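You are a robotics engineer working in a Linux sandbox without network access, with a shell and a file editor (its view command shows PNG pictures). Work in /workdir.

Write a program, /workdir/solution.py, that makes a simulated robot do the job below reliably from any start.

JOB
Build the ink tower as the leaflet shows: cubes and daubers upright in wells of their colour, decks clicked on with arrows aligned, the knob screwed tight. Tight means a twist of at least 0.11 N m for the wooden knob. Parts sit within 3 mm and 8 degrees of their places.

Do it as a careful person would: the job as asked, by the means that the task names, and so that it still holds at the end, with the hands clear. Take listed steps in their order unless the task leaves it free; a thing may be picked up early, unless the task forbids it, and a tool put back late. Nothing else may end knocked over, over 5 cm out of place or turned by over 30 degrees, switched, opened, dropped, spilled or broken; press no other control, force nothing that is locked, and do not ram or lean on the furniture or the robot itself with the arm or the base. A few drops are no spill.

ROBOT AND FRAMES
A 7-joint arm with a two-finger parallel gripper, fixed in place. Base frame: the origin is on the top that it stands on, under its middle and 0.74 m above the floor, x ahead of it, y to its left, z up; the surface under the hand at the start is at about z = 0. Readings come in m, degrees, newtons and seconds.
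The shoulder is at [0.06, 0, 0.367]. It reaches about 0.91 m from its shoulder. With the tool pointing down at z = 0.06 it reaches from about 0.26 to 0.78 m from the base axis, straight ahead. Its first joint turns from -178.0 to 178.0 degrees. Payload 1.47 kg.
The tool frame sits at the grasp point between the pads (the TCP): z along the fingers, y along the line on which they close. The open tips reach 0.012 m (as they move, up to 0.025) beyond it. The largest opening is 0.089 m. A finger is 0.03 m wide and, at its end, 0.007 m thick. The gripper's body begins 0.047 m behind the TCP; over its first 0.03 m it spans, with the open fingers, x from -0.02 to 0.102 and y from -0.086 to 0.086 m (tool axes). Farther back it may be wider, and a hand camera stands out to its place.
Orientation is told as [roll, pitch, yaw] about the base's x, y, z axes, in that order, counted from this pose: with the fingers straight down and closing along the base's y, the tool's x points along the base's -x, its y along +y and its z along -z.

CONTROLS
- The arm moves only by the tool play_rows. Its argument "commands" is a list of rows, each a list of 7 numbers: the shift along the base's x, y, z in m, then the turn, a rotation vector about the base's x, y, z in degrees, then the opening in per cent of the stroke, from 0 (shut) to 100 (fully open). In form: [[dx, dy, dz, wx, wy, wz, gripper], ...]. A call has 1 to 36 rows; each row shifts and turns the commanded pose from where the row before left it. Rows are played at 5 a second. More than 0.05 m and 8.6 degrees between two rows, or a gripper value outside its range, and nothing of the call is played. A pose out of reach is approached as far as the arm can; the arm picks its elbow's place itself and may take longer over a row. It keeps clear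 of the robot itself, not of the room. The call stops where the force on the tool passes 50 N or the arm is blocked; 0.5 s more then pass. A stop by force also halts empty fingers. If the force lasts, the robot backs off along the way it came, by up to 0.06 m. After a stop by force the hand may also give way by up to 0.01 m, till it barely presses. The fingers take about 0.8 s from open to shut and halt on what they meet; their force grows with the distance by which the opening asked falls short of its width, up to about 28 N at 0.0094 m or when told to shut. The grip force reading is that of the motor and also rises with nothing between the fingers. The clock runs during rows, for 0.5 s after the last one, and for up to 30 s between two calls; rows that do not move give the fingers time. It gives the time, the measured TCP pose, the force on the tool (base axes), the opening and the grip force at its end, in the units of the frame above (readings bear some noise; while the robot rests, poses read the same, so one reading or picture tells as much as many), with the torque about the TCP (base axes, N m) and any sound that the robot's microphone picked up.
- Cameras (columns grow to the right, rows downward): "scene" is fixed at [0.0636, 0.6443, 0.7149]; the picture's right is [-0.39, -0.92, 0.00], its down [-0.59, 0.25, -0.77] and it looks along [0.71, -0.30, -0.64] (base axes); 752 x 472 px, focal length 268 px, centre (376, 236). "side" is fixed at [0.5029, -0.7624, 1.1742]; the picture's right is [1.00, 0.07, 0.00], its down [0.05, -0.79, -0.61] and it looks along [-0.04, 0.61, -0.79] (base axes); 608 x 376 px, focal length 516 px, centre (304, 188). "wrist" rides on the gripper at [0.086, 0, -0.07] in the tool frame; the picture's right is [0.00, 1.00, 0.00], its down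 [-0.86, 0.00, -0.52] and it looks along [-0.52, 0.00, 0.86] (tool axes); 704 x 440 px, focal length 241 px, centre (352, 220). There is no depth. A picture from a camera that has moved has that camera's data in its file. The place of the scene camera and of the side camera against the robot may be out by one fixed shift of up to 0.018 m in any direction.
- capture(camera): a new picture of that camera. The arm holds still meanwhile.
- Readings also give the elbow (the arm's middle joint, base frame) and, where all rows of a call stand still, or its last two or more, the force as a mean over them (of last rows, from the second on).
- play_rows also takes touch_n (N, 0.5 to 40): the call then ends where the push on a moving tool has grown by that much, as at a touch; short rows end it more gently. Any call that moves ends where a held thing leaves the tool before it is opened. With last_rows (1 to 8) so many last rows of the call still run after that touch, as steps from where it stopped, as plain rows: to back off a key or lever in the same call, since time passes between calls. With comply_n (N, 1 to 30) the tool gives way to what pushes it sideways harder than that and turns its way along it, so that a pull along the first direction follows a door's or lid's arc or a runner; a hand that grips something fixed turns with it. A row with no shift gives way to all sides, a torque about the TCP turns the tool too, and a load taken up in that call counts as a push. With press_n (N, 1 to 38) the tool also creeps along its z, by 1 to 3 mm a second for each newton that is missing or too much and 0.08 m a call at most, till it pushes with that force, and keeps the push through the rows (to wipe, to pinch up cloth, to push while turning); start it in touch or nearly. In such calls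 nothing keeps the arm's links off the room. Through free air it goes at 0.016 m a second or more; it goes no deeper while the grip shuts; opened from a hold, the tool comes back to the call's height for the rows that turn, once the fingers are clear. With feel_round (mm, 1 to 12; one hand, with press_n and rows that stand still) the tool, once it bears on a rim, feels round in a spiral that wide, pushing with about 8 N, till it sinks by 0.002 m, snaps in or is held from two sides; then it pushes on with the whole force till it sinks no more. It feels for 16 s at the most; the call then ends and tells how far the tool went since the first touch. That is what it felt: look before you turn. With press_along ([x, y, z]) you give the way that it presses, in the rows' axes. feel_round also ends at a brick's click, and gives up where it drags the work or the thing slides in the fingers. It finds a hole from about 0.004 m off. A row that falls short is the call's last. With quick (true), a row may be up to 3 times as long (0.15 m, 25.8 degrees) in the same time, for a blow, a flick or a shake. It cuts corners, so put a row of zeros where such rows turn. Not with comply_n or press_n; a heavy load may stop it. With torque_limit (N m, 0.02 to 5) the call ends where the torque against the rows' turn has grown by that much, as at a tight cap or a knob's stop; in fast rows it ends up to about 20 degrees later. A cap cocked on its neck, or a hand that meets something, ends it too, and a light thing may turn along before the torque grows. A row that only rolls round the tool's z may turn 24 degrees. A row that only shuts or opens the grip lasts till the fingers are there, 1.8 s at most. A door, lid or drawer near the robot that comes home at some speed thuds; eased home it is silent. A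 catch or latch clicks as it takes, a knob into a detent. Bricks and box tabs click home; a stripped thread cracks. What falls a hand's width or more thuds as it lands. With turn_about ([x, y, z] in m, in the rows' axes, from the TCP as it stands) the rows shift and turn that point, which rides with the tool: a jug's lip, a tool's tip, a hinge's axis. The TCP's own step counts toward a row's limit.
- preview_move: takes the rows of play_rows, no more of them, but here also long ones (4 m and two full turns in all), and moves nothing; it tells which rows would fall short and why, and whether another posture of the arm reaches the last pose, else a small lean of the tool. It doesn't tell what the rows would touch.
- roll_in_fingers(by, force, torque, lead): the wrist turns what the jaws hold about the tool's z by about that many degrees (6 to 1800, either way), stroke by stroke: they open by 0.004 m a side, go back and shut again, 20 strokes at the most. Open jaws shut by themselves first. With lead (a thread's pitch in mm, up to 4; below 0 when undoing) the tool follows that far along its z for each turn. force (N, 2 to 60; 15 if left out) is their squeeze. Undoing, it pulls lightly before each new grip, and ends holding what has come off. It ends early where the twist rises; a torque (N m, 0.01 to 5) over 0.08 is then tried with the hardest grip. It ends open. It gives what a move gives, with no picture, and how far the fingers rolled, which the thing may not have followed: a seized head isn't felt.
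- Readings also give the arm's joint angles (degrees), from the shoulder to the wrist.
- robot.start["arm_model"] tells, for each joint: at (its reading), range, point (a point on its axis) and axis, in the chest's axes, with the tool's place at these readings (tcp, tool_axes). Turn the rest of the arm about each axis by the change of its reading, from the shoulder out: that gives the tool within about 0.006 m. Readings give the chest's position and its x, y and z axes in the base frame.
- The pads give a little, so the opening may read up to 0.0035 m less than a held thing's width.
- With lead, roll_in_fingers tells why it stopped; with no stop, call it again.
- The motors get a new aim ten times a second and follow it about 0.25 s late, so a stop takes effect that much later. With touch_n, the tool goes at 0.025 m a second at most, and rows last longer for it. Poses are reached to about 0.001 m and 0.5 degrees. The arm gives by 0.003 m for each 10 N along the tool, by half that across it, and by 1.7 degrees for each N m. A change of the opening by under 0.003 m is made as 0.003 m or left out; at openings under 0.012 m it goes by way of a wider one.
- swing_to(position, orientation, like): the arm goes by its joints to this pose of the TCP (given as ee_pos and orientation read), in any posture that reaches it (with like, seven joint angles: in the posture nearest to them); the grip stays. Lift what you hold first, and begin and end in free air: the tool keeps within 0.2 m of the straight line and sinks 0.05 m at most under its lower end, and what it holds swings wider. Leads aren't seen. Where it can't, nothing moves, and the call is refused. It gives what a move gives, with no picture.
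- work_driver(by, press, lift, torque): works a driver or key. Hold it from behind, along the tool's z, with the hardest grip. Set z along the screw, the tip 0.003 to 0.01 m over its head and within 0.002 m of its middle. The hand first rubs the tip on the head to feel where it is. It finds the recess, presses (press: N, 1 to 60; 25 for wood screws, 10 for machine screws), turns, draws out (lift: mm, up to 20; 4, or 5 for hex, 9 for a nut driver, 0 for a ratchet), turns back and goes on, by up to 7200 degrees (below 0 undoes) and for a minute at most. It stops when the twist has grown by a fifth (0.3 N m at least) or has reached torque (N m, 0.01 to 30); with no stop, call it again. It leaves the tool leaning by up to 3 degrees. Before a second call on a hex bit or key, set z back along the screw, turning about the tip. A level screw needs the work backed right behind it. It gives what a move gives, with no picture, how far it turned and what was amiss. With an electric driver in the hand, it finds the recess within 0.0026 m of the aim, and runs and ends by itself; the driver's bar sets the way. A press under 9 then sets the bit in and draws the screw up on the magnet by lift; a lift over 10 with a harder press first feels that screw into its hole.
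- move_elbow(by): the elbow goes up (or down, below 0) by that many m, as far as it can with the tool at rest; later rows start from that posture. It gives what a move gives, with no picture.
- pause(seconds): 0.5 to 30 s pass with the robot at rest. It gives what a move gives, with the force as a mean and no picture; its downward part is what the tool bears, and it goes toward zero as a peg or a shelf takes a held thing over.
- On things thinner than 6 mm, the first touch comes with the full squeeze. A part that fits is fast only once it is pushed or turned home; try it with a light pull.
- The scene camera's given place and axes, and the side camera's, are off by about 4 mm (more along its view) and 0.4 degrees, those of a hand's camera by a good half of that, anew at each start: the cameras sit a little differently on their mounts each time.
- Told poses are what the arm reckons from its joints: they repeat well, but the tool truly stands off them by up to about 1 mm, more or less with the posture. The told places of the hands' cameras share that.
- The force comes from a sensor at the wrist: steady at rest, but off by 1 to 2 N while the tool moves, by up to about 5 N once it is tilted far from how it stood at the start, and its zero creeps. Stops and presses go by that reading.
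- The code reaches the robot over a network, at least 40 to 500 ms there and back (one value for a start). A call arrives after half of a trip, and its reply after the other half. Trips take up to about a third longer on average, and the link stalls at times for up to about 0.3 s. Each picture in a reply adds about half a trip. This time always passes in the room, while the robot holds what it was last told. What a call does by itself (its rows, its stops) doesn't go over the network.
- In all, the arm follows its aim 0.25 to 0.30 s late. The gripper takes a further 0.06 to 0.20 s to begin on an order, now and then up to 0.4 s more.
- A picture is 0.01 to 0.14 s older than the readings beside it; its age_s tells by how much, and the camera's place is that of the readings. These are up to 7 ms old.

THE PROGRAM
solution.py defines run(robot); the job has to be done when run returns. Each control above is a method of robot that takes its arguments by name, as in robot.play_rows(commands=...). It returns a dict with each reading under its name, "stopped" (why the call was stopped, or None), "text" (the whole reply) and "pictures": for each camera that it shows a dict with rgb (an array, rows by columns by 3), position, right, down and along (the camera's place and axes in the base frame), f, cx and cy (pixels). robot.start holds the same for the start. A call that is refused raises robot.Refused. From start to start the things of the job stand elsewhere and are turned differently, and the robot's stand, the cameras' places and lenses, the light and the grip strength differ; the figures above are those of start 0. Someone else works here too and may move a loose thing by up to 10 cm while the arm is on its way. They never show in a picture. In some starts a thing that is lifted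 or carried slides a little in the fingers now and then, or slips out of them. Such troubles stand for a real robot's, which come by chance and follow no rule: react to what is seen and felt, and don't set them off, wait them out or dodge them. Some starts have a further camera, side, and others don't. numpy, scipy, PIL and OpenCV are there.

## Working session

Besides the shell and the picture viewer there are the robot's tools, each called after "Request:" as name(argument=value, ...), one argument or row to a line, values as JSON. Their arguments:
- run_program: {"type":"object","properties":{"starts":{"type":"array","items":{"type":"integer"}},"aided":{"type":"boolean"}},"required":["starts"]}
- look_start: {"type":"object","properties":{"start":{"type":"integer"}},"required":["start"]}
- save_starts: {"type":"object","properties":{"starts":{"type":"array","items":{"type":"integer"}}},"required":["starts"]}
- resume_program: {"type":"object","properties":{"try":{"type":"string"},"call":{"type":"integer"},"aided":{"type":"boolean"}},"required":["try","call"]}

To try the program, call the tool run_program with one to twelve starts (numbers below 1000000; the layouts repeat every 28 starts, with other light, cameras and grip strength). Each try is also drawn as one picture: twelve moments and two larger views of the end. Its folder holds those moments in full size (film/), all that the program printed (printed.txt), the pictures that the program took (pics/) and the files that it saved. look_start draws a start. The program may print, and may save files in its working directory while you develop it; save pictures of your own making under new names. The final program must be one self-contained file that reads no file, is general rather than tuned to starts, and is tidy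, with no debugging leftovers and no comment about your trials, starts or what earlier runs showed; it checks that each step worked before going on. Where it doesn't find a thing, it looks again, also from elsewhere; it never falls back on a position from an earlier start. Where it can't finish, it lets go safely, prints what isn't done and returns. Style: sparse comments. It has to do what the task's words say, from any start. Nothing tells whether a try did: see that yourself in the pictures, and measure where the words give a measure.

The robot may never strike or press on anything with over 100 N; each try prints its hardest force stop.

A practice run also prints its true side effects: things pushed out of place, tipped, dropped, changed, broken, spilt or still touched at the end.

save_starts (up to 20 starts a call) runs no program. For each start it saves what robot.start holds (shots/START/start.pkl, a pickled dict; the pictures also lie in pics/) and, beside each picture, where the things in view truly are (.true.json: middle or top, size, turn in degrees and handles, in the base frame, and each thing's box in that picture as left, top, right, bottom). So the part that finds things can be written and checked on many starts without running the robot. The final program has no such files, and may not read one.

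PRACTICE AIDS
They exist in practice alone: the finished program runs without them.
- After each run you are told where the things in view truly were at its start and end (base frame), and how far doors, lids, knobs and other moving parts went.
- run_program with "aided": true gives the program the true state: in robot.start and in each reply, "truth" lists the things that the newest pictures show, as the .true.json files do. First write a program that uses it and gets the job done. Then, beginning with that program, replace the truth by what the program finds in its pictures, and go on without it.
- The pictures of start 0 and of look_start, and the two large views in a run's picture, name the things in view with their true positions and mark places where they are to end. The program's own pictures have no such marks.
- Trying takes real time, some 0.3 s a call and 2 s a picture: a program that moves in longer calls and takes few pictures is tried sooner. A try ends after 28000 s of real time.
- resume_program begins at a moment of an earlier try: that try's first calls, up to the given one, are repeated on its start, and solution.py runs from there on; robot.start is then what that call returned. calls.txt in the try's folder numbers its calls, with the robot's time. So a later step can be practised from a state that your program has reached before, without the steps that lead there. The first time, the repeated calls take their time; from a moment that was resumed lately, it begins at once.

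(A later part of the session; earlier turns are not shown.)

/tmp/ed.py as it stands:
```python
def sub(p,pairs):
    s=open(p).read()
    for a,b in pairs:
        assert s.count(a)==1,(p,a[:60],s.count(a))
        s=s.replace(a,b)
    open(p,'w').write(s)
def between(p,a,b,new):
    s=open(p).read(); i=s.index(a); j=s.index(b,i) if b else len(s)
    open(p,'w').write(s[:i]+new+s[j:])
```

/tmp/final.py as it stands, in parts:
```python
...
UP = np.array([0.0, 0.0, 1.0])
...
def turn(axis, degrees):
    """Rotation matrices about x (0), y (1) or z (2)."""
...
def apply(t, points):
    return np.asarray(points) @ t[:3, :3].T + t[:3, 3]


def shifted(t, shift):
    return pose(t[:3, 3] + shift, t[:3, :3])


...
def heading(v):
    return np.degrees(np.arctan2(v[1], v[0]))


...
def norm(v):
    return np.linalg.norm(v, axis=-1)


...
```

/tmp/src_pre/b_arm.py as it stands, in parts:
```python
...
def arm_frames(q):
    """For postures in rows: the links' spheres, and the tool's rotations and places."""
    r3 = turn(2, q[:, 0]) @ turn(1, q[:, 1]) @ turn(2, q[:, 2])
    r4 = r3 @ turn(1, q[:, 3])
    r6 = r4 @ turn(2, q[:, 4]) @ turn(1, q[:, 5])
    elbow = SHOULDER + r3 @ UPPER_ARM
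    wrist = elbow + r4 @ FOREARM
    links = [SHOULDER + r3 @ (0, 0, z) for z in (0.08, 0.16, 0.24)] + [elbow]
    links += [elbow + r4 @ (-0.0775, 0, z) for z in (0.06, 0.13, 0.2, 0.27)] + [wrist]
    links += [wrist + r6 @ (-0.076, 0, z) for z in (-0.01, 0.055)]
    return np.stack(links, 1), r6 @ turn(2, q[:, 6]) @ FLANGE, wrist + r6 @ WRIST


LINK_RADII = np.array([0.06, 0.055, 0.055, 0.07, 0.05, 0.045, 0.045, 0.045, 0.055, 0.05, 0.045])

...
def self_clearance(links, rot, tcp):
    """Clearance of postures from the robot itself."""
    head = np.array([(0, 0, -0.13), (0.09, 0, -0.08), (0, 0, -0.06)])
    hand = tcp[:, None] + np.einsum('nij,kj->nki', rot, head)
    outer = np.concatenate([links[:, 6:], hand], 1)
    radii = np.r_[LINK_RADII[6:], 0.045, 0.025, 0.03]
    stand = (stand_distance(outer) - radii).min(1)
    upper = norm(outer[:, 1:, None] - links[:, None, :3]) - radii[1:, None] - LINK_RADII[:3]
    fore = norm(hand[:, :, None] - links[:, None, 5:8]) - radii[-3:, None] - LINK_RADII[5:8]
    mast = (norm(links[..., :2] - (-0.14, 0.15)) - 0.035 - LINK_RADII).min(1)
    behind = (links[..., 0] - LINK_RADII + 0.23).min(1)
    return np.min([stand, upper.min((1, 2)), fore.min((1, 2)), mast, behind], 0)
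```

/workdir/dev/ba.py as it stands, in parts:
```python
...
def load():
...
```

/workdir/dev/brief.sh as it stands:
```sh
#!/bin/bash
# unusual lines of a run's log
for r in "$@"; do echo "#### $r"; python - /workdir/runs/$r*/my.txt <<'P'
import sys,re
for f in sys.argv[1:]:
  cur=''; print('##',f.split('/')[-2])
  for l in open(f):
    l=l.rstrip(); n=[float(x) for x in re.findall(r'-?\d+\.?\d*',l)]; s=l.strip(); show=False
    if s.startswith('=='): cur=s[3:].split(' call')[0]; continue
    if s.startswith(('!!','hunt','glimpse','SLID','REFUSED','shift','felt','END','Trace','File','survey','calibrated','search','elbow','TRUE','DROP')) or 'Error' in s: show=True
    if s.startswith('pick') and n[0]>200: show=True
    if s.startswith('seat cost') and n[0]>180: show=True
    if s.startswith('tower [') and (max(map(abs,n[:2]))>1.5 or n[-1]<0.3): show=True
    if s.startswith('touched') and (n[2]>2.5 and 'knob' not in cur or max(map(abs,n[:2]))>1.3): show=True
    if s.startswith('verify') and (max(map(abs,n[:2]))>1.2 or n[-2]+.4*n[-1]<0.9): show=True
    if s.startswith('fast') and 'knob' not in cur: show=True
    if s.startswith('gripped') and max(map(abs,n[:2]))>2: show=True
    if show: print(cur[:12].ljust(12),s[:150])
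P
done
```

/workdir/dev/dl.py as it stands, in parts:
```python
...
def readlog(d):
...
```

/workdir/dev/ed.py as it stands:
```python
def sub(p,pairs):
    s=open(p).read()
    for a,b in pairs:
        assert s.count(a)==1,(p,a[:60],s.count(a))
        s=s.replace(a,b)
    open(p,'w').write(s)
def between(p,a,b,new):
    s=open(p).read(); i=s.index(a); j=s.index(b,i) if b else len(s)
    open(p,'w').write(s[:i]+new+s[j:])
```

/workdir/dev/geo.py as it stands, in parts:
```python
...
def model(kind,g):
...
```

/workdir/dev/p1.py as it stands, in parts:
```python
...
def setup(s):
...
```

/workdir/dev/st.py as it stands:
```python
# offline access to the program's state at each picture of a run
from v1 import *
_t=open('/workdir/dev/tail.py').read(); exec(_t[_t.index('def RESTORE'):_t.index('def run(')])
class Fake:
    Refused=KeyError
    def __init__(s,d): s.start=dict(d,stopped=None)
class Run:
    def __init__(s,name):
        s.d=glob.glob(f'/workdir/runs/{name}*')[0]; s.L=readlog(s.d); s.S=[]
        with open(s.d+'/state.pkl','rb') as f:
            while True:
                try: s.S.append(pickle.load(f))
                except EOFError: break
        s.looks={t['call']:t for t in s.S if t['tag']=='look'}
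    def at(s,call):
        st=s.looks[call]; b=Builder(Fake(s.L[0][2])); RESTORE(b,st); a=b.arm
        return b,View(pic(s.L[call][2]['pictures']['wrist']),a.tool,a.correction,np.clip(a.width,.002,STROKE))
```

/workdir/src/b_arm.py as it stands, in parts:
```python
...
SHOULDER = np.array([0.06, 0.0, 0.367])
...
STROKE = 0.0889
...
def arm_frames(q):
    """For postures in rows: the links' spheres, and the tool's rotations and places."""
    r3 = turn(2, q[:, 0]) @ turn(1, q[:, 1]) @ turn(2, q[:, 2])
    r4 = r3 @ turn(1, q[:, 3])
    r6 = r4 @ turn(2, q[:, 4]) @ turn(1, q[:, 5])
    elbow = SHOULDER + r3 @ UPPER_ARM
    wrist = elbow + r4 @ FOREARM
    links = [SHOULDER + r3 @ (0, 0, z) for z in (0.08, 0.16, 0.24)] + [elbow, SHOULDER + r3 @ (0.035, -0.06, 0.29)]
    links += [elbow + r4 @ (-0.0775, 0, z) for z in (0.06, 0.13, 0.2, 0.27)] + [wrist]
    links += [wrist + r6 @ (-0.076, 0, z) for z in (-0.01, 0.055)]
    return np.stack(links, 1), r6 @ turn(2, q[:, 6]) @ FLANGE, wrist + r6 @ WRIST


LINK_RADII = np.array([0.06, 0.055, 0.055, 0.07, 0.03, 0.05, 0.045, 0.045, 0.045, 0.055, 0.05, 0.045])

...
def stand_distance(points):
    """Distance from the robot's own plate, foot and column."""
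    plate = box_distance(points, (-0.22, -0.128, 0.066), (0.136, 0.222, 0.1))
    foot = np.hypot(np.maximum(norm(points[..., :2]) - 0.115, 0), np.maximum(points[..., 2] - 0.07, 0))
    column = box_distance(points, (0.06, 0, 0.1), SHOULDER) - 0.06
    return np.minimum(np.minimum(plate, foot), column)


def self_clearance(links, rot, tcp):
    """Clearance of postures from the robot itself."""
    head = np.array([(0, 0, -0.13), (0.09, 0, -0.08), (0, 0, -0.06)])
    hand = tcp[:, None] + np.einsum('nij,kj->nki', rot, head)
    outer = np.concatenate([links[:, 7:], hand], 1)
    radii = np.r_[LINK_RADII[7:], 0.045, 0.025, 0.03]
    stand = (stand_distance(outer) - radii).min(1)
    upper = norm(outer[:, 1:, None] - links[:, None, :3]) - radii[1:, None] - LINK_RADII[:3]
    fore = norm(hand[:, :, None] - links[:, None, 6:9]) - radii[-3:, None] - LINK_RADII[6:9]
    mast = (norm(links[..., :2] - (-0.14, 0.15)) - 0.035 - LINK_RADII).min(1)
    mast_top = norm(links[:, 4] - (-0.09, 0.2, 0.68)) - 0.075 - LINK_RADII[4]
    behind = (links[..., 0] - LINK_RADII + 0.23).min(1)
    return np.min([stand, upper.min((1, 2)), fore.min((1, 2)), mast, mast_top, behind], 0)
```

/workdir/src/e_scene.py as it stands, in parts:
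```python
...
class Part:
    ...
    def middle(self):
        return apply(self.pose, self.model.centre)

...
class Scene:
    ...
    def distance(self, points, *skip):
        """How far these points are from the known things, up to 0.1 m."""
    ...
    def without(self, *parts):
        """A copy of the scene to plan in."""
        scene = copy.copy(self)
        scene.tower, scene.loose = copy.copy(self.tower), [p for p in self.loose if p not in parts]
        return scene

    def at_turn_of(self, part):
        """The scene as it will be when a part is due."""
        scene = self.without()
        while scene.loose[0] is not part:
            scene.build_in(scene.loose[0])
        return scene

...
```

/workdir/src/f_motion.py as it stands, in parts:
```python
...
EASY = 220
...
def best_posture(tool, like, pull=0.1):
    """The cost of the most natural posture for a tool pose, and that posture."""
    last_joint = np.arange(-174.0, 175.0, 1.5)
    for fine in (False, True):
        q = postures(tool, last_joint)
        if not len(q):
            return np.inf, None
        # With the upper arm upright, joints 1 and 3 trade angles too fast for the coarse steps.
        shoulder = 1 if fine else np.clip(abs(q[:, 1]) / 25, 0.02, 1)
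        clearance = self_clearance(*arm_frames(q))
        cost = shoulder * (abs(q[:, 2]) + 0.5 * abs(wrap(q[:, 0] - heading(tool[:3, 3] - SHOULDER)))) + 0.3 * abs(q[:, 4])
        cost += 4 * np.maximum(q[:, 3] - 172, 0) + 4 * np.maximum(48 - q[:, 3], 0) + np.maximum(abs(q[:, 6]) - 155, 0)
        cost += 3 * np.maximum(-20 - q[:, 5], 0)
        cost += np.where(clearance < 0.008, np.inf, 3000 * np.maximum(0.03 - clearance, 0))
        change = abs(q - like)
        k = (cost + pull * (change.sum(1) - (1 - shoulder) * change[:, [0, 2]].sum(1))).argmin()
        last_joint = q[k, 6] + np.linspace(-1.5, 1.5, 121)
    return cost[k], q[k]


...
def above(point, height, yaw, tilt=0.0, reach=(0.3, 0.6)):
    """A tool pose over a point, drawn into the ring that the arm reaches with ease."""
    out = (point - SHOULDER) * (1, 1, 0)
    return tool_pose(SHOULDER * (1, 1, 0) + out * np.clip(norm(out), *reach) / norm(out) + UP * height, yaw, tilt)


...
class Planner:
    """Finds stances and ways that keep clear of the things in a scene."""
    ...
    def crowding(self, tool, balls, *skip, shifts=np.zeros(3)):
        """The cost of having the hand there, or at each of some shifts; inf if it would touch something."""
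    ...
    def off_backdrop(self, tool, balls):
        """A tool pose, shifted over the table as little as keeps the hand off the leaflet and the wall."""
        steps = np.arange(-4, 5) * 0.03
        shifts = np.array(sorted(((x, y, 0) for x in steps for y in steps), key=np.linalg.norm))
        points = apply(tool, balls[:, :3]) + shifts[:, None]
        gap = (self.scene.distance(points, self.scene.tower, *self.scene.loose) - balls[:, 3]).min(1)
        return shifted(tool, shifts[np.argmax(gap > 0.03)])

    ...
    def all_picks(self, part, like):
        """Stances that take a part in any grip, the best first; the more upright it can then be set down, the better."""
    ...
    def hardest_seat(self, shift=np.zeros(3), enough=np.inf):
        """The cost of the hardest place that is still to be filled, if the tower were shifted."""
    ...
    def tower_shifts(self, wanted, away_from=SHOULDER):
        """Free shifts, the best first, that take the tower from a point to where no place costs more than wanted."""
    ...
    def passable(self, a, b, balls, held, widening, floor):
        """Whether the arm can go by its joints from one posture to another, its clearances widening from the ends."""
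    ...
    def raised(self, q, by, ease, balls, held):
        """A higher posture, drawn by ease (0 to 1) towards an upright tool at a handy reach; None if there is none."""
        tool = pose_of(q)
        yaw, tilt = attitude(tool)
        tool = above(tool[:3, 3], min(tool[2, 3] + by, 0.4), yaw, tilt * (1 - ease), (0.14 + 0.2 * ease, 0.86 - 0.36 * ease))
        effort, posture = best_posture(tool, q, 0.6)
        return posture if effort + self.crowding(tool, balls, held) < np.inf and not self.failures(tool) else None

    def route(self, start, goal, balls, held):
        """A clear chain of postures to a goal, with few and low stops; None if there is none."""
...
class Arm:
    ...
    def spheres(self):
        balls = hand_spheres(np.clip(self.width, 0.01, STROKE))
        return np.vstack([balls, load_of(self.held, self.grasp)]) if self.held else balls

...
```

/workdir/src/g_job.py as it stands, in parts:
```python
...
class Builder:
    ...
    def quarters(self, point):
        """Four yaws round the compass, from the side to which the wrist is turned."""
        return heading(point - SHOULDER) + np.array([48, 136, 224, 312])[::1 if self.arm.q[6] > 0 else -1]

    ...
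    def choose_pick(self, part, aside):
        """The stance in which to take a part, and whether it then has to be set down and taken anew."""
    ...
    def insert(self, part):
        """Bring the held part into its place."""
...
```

```bash
cd /workdir && dev/brief.sh 036 | grep -vE "REFUSED|touched|survey|calibrated|END|verify" | grep -vE "nowhere|fell short|glimpse|search" | cut -c1-140 | head -120; cat dev/p1.sh; sed -n 1,40p dev/p1.py
```

```text
#### 036
## 036_start348
purple cube  SLID
cube deck    tower [-0.11  0.44  0.18] z 0.66 yaw 0.22 share 0.27
green cube   tower [-0.12 -0.11  0.2 ] z -0.02 yaw -0.07 share 0.27
teal cube    hunt teal cube 4 flat 0.0665 0 free 0.0665 1 False [ 19.93 340.09  10.47] like 0.97
knob         SLID
## 036_start350
cube deck    !! TROUBLE the fingers did not get a proper hold of the cube deck call 103
cube deck    hunt cube deck 4 flat 0.2903 0 free 0.2747 2 False [ 398.14 -161.52   24.5 ] like 0.91
cube deck    !! TROUBLE the cube deck slipped out of the fingers call 125
cube deck    hunt cube deck 4 flat 0.2982 0 free 0.2891 1 False [ 396.96 -157.25   24.5 ] like 0.91
green cube   tower [-0.04 -0.27  0.49] z 0.04 yaw -0.21 share 0.24
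## 036_start351
red cube     !! TROUBLE the fingers did not get a proper hold of the red cube call 64
red cube     hunt red cube 4 flat 0.0573 0 free 0.0602 1 False [330.09 766.81  10.47] like 0.95
purple cube  hunt purple cube 4 flat 0.0569 0 free 0.0561 2 False [439.77 405.44  10.47] like 0.94
cube deck    SLID
blue cube    pick blue cube cost 217 [-215.   -0.] [ 44.61 -31.36  60.  ]
## 036_start352
green cube   tower [ 0.55 -0.31  1.27] z 1.25 yaw -0.10 share 0.27
pink dauber  SLID
pink dauber  SLID
pink dauber  !! TROUBLE the pink dauber does not go into its place call 358
## 036_start353
## 036_start354
## 036_start355
pink cube    !! TROUBLE the pink cube slipped out of the fingers call 28
pink cube    hunt pink cube 4 flat 0.0659 0 free 0.0653 2 False [ 258.57 -197.56   10.47] like 0.89
red cube     !! TROUBLE the fingers did not get a proper hold of the red cube call 93
red cube     hunt red cube 4 flat 0.0000 90 free 0.0000 18 False [ 90.25 -37.04  16.  ] like 0.08
red cube     hunt red cube 4 flat -0.0203 90 free 0.0000 26 False [ 168.2  -286.68   16.  ] like 0.44
red cube     hunt red cube 4 flat -0.0190 90 free 0.0000 27 False [169.54 -52.28  16.  ] like 0.54
red cube     hunt red cube 4 flat 0.0000 180 free 0.0000 16 False [79.23 41.6  10.47] like 0.00
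red cube     hunt red cube 4 flat 0.0000 90 free 0.0000 94 False [ 89.64 -45.23  16.  ] like 0.44
red cube     hunt red cube 4 flat -0.0245 90 free 0.0000 90 False [170.11 -50.96  16.  ] like 0.63
red cube     hunt red cube 4 flat -0.0496 90 free 0.0000 94 False [ 201.93 -595.26   16.  ] like 0.21
red cube     hunt red cube 4 flat 0.0000 90 free 0.0000 152 False [ 86.6  -43.34  16.  ] like 0.00
red cube     hunt red cube 4 flat -0.0515 90 free 0.0000 132 False [ 339.42 -639.39   16.  ] like -0.02
red cube     hunt red cube 4 flat 0.0000 90 free 0.0000 123 False [ 95.73 -21.19  16.  ] like 0.70
red cube     hunt red cube 4 flat -0.0015 180 free 0.0000 50 False [ 132.16 -318.31   10.48] like 0.35
red cube     hunt red cube 4 flat 0.0000 90 free 0.0000 58 False [ 88.05 -38.63  16.  ] like -0.04
red cube     hunt red cube 4 flat 0.0000 90 free 0.0000 77 False [ 59.56 -77.48  16.  ] like 0.00
red cube     hunt red cube 4 flat -0.0254 90 free -0.0197 116 False [166.29 -43.81  16.  ] like 0.54
red cube     hunt red cube 4 flat 0.0000 90 free 0.0000 35 True [120.93 -17.89  34.64] like 0.39
red cube     hunt red cube 4 flat -0.0518 90 free 0.0000 37 False [ 336.68 -641.3    16.  ] like -0.05
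red cube     hunt red cube 4 flat -0.0209 90 free 0.0000 180 False [ 165.43 -286.03   16.  ] like 0.42
red cube     hunt red cube 4 flat 0.0000 90 free 0.0000 51 False [ 91.72 -24.93  16.  ] like 0.00
red cube     hunt red cube 4 flat -0.0189 90 free 0.0000 123 False [ 165.34 -285.03   16.  ] like 0.39
red cube     hunt red cube 4 flat 0.0000 90 free 0.0000 88 False [ 77.45 -59.84  16.  ] like 0.13
## 036_start356
pink dauber  hunt pink dauber 4 flat 0.0001 90 free 0.0139 4 True [332.68 134.42 115.87] like 0.95
## 036_start357
red cube     !! TROUBLE the fingers did not get a proper hold of the red cube call 66
red cube     hunt red cube 4 flat 0.0474 0 free 0.0469 1 False [ 350.23 -182.42   10.47] like 0.96
red dauber   pick red dauber cost 283 [-120.   -0.] [-18.21 -31.54  60.  ] aside
## 036_start358
purple cube  SLID
## 036_start359
yellow cube  SLID
teal cube    tower [ 1.58  0.47 -0.27] z -0.33 yaw 0.05 share 0.72
## 036_start368
pink cube    shift [ -3.16 -53.7    0.  ]
pink cube    !! TROUBLE the fingers did not get a proper hold of the pink cube call 38
pink cube    hunt pink cube 4 flat 0.0507 0 free 0.0509 2 False [ 372.52 -172.95   10.47] like 0.86
yellow cube  !! TROUBLE the yellow cube slipped out of the fingers call 165
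yellow cube  hunt yellow cube 4 flat 0.0302 90 free 0.0307 88 False [ 365.59 -220.44   16.  ] like 0.78
yellow cube  pick yellow cube cost 202 [76. 40.] [ 0.  0. 90.] aside
yellow cube  hunt yellow cube 4 flat 0.0419 0 free 0.0416 0 False [ 341.44 -221.21   10.47] like 0.84
teal cube    SLID
cd /workdir/dev; export OMP_NUM_THREADS=1 OPENBLAS_NUM_THREADS=1
python p1.py $(seq 0 2 27) > /tmp/p1a.txt 2>&1 & python p1.py $(seq 1 2 27) > /tmp/p1b.txt 2>&1; wait; cat /tmp/p1a.txt /tmp/p1b.txt | sed 's/leaf [-0-9. ]* //' | tr '|' '\n' | awk '/^[0-9]/{n=$1} /NO|EARLY|[23][0-9][0-9]|@-?[45]|knob|rror/{print n": "$0}' | cut -c1-200
# offline planner test with true poses
from v1 import *
class Fake:
    Refused=KeyError
    def __init__(s,d): s.start=dict(d,stopped=None)
def setup(s):
    d=pickle.load(open(f'../shots/{s}/start.pkl','rb')); T=truth(s); b=Builder(Fake(d)); sc=b.scene
    for p in [sc.tower]+sc.loose:
        n=p.name if p.name!='knob' else 'wooden knob'
        p.pose=p.last_seen=tp(T[n]) if n in T else pose((.02,.3,0))
    f=f'/tmp/leaf{s}.npy'
    if not os.path.exists(f): np.save(f,find_leaflet([View(d['pictures']['wrist'],toolof(d))]))
    sc.backdrop=[(backdrop_model(),np.load(f))]
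    sc.table=np.array([p.pose[:2,3] for p in [sc.tower]+sc.loose]); return b
def go(b,q,out):
    ch=b.planner.route(b.arm.q,q,b.arm.spheres(),b.arm.held)
    if ch is None: out.append('NOROUTE'); 
    elif len(ch)>1: out.append('v%d'%len(ch))
    b.arm.q=q
if __name__=='__main__':
  for s in map(int,sys.argv[1:]):
    b=setup(s); sc=b.scene; arm=b.arm; t0=time.time(); line=[]
    if b.planner.hardest_seat()>EASY_SEAT: sc.tower.pose=shifted(sc.tower.pose,next(b.planner.tower_shifts(min(b.planner.hardest_seat()-40,2*EASY)))); line.append('SHIFT')
    for p in list(sc.loose):
        out=[]; show=False
        try:
            if p.kind.name=='deck':
                for o in b.neighbours(sc.tower,.2):
                    if o is p: continue
                    later=Planner(sc.at_turn_of(o)).all_picks(o,arm.q)
                    if not (later and later[0].cost<330):
                        st,_=b.choose_pick(o,True); g=squared(o,inverse(st.tool)@o.pose); o.pose=o.settled(b.resting_place(o,g,arm.q).tool@g); out.append('EARLY %s %.0f@%.0f'%(o.name,st.cost,attitude(st.tool)[1])); show=True
            for k in range(3):
                st,aside=b.choose_pick(p,False); arm.width=b.widest_opening(p,st); go(b,st.posture,out)
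                out.append('%.0f'%st.cost+('@%.0f'%attitude(st.tool)[1] if aside else '')+(' q56 %.0f %.0f'%tuple(st.posture[4:6]) if abs(st.posture[4])>40 else '')); show|=st.cost>200 or aside
                arm.held=p; arm.grasp=squared(p,inverse(st.tool)@p.pose); arm.width=p.kind.width
                if not aside: break
                r=b.resting_place(p,arm.grasp,arm.q); go(b,r.posture,out); p.pose=p.settled(r.tool@arm.grasp); arm.held=None
            se=b.planner.seats(p,arm.q,arm.grasp)
            if not se: out.append('NOSEAT')
```

```bash
cd /workdir && timeout 570 bash dev/p1.sh | head -70
```

```text
0:  knob 69@-15 5 s11
2: 2 8s pink cube 214@-25 8 s87
6:  knob 43@15 4 s9
10:  pink cube NOROUTE 37 s106 
10:  red cube 223@-25 8 s93
18:  cube deck 217 s16 
1:  blue dauber 211 s25 
1:  knob 46@-15 6 s9
13:  purple cube 316@-33 11 s85 
15:  purple cube 253@40 q56 -47 31 13 s93 
21:  red dauber 286@-0 1 s9
25:  dauber deck 122@-47 q56 57 15 26 s10
27:  red dauber 220@54 17 s27
```

```bash
cd /workdir/dev && export OMP_NUM_THREADS=1 OPENBLAS_NUM_THREADS=1 && cat > y9.py <<'E'
from p1 import *
import p1
b=setup(10); sc=b.scene
print(b.arm.q, b.arm.tool[:3,3], self_clearance(*arm_frames(b.arm.q[None])), sc.backdrop[0][1][:2,3], heading(sc.backdrop[0][1][:,0]), b.planner.crowding(b.arm.tool,b.arm.spheres()))
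sc.tower.pose=shifted(sc.tower.pose,next(b.planner.tower_shifts(min(b.planner.hardest_seat()-40,2*EASY))))
st,_=b.choose_pick(sc.loose[0],False); print(st.posture, self_clearance(*arm_frames(st.posture[None])))
print(b.planner.route(b.arm.q,st.posture,b.arm.spheres(),None))
for by, ease in ((0.05, 0.45), (0.06, 0), (0.1, 0.65), (0.17, 0.9), (0.25, 1)):
    for q in (b.arm.q,st.posture):
        r=b.planner.raised(q,by,ease,b.arm.spheres(),None); print(by,r if r is None else (r.round(),b.planner.passable(q,r,b.arm.spheres(),None,.02,.06)))
E
python y9.py
```

```text
[-99.3 -54.2  72.7 130.3  52.2  78.7 128.8] [ 0.46 -0.07  0.28] [0.11] [0.48 0.22] 48.00000000000001 0.0
[ 80.23   1.29   0.14 156.81  -0.01  21.9  108.38] [0.11]
None
0.05 (array([-99., -54.,  67., 125.,  48.,  86., 130.]), True)
0.05 (array([ 80.,  -9.,   0., 156.,   0.,  33., 108.]), True)
0.06 (array([-100.,  -54.,   66.,  124.,   48.,   87.,  130.]), True)
0.06 (array([ 80., -11.,   0., 155.,   0.,  35., 108.]), True)
0.1 (array([-99., -51.,  62., 119.,  44.,  91., 132.]), True)
0.1 (array([ 80., -17.,  -0., 153.,  -0.,  44., 108.]), True)
0.17 (array([-99., -50.,  61., 117.,  42.,  93., 132.]), True)
0.17 (array([ 80., -24.,  -0., 146.,  -0.,  58., 108.]), True)
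0.25 (array([-99., -50.,  61., 117.,  42.,  93., 133.]), True)
0.25 (array([ 80., -27.,  -0., 135.,  -0.,  72., 108.]), True)
```

```bash
cd /workdir/dev && export OMP_NUM_THREADS=1 OPENBLAS_NUM_THREADS=1 && cat > y10.py <<'E'
import os
from st import *
n=0
for d in sorted(glob.glob('/workdir/runs/0[23]*')):
    if not os.path.exists(d+'/log.pkl') or d[-12:].strip('/')<'022': continue
    L=readlog(d); q=None; out=[]
    for k,e in enumerate(L):
        if isinstance(e[2],dict) and 'joint angles' in e[2]:
            if e[0]=='swing_to':
                fr=arm_frames(np.linspace(q,e[1]['like'],30)); g=norm(fr[0][:,4]-(-0.09,0.2,0.68))-0.105; al=self_clearance(*fr); n+=1
                if (g<min(al[0],al[-1],0.03)-0.004).any(): out.append('%d %s->%s %.3f'%(k,np.round(q[:4]).astype(int).tolist(),np.round(e[1]['like'][:4]).astype(int).tolist(),g.min()))
            q=e[2]['joint angles']
    if out: print(d[-12:],int(d.split('start')[1])%28,out[:3])
print(n)
for s in range(28):
    st=pickle.load(open(f'/workdir/shots/{s}/start.pkl','rb')); q=np.array(st['joint angles'])
    if abs(q[2])>25: print(s,q,self_clearance(*arm_frames(q[None])))
E
python y10.py
```

```text
023_start110 26 ['425 [-55, -30, -38, 148]->[-95, -29, 0, 138] 0.012']
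029_start278 26 ['409 [-54, -31, -39, 148]->[-95, -29, 0, 138] 0.011']
032_start304 24 ['2 [-104, -52, 64, 122]->[-16, -18, 0, 130] 0.021']
032_start306 26 ['2 [-105, -51, 64, 122]->[-17, -18, 0, 130] 0.024', '549 [-57, -30, -36, 149]->[-95, -29, 0, 138] 0.013']
036_start353 17 ['2 [-103, -52, 64, 122]->[-15, -18, 0, 130] 0.022']
6153
10 [-99.3 -54.2  72.7 130.3  52.2  78.7 128.8] [0.11]
11 [-106.4  -52.3   73.3  130.3   51.    77.2  122.1] [0.11]
16 [  81.3  -40.7  -75.   133.5  -43.3   66.5 -148.5] [0.11]
22 [-102.4  -54.5   72.5  130.    52.2   79.3  125.6] [0.11]
24 [  75.4  -36.5  -60.6  135.6  -33.8   68.2 -145.5] [0.11]
25 [  99.8  -36.5  -73.3  126.   -37.2   70.5 -135.5] [0.11]
27 [-49.9 -15.8  27.6 127.8   7.8  66.5 153.6] [0.1]
```

```bash
cd /workdir && python - <<'E'
import sys; sys.path.insert(0,'/workdir/dev')
from ed import *
sub('src/b_arm.py',[(b,a) for a,b in [
("for z in (0.08, 0.16, 0.24)] + [elbow]","for z in (0.08, 0.16, 0.24)] + [elbow, SHOULDER + r3 @ (0.035, -0.06, 0.29)]"),
("[0.06, 0.055, 0.055, 0.07, 0.05,","[0.06, 0.055, 0.055, 0.07, 0.03, 0.05,"),
("[links[:, 6:], hand]","[links[:, 7:], hand]"),("LINK_RADII[6:], 0.045","LINK_RADII[7:], 0.045"),
("links[:, None, 5:8]) - radii[-3:, None] - LINK_RADII[5:8]","links[:, None, 6:9]) - radii[-3:, None] - LINK_RADII[6:9]"),
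("    behind = (","    mast_top = norm(links[:, 4] - (-0.09, 0.2, 0.68)) - 0.075 - LINK_RADII[4]\n    behind = ("),
("mast, behind], 0)","mast, mast_top, behind], 0)"),
]])
sub('src/b_arm.py',[("def self_clearance(",'''def elbow_clearance(q):
    """Clearance of the elbow's housing from the head on the robot's mast."""
    housing = SHOULDER + turn(2, q[:, 0]) @ turn(1, q[:, 1]) @ turn(2, q[:, 2]) @ (0.035, -0.06, 0.29)
    return norm(housing - (-0.09, 0.2, 0.68)) - 0.105


def self_clearance(''')])
sub('src/f_motion.py',[("clearance = self_clearance(*arm_frames(q))","clearance = np.minimum(self_clearance(*arm_frames(q)), elbow_clearance(q))")])
E
timeout 570 bash dev/p1.sh | head -70; dev/build.sh dev
```

```text
0:  knob 69@-15 5 s11
2: 2 9s pink cube 214@-25 8 s87
6:  knob 43@15 4 s9
10:  red cube 223@-25 8 s93
18:  cube deck 217 s16 
1:  blue dauber 211 s25 
1:  knob 46@-15 6 s9
13:  purple cube 316@-33 11 s85 
15:  purple cube 253@40 q56 -47 31 13 s93 
21:  red dauber 286@-0 1 s9
25:  dauber deck 122@-47 q56 57 15 26 s10
27:  red dauber 220@54 17 s27
2258 solution.py
```

```bash
cd /workdir/dev && export OMP_NUM_THREADS=1 OPENBLAS_NUM_THREADS=1 && cat > mc.py <<'E'
# how often a part moved by 5-10 cm can be seen closely and taken
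from p1 import *
rng=np.random.default_rng(1); n=0
for s in list(range(28))*2:
    b=setup(s); sc0=b.scene; q0=best_posture(above(np.array([.35,0,0]),.3,0),np.zeros(7))[1]
    for p in list(sc0.loose):
        sc=sc0.at_turn_of(p); b.scene=sc; b.planner=b.arm.planner=Planner(sc); b.arm.q=q0; b.arm.width=STROKE
        before=p.pose
        for _ in range(30):
            p.pose=shifted(before,turn(2,rng.uniform(0,360))[:,0]*rng.uniform(.05,.1))
            rim=apply(p.pose,p.spheres()[:,:3])
            if sc.distance(rim,p).min()>0.012 and (norm(rim[:,:2])>0.12).all(): break
        else: p.pose=before; continue
        n+=1; point=p.middle(); nv=0
        for yaw in b.quarters(point):
            for z in np.arange(point[2]+0.04+1.2*p.model.radius,0.2,0.03):
                tool=above(point-turn(2,yaw)[:,0]*.04,z,yaw,reach=[np.interp(z,(0.08,0.2),e) for e in ((0.24,0.3),(0.72,0.6))])
                tool=b.planner.off_backdrop(tool,b.arm.spheres())
                if best_posture(tool,q0)[0]<150 and b.planner.crowding(shifted(tool,-UP*.012),b.arm.spheres())<1: nv+=1; break
        k=b.planner.all_picks(p,q0)
        if not k or nv<2:
            alone=Planner(sc.without(*[o for o in sc.loose if o is not p])).all_picks(p,q0)
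            print(s,p.name,(point*1000).round(),'views',nv,'picks',len(k),'alone',len(alone),'r %.2f'%norm(point[:2]-SHOULDER[:2]),'plate %.0f'%(1000*stand_distance(point*(1,1,0)+UP*.08)),'backdrop %.0f'%(1000*sc.distance(point[None],sc.tower,*sc.loose)[0]),'tower %.0f'%(1000*norm((point-sc.tower.middle())[:2])),flush=True)
        p.pose=before
    print('n',n,flush=True)
E
nohup nice python mc.py > /tmp/mc.txt 2>&1 &
echo started
```

```text
started
```

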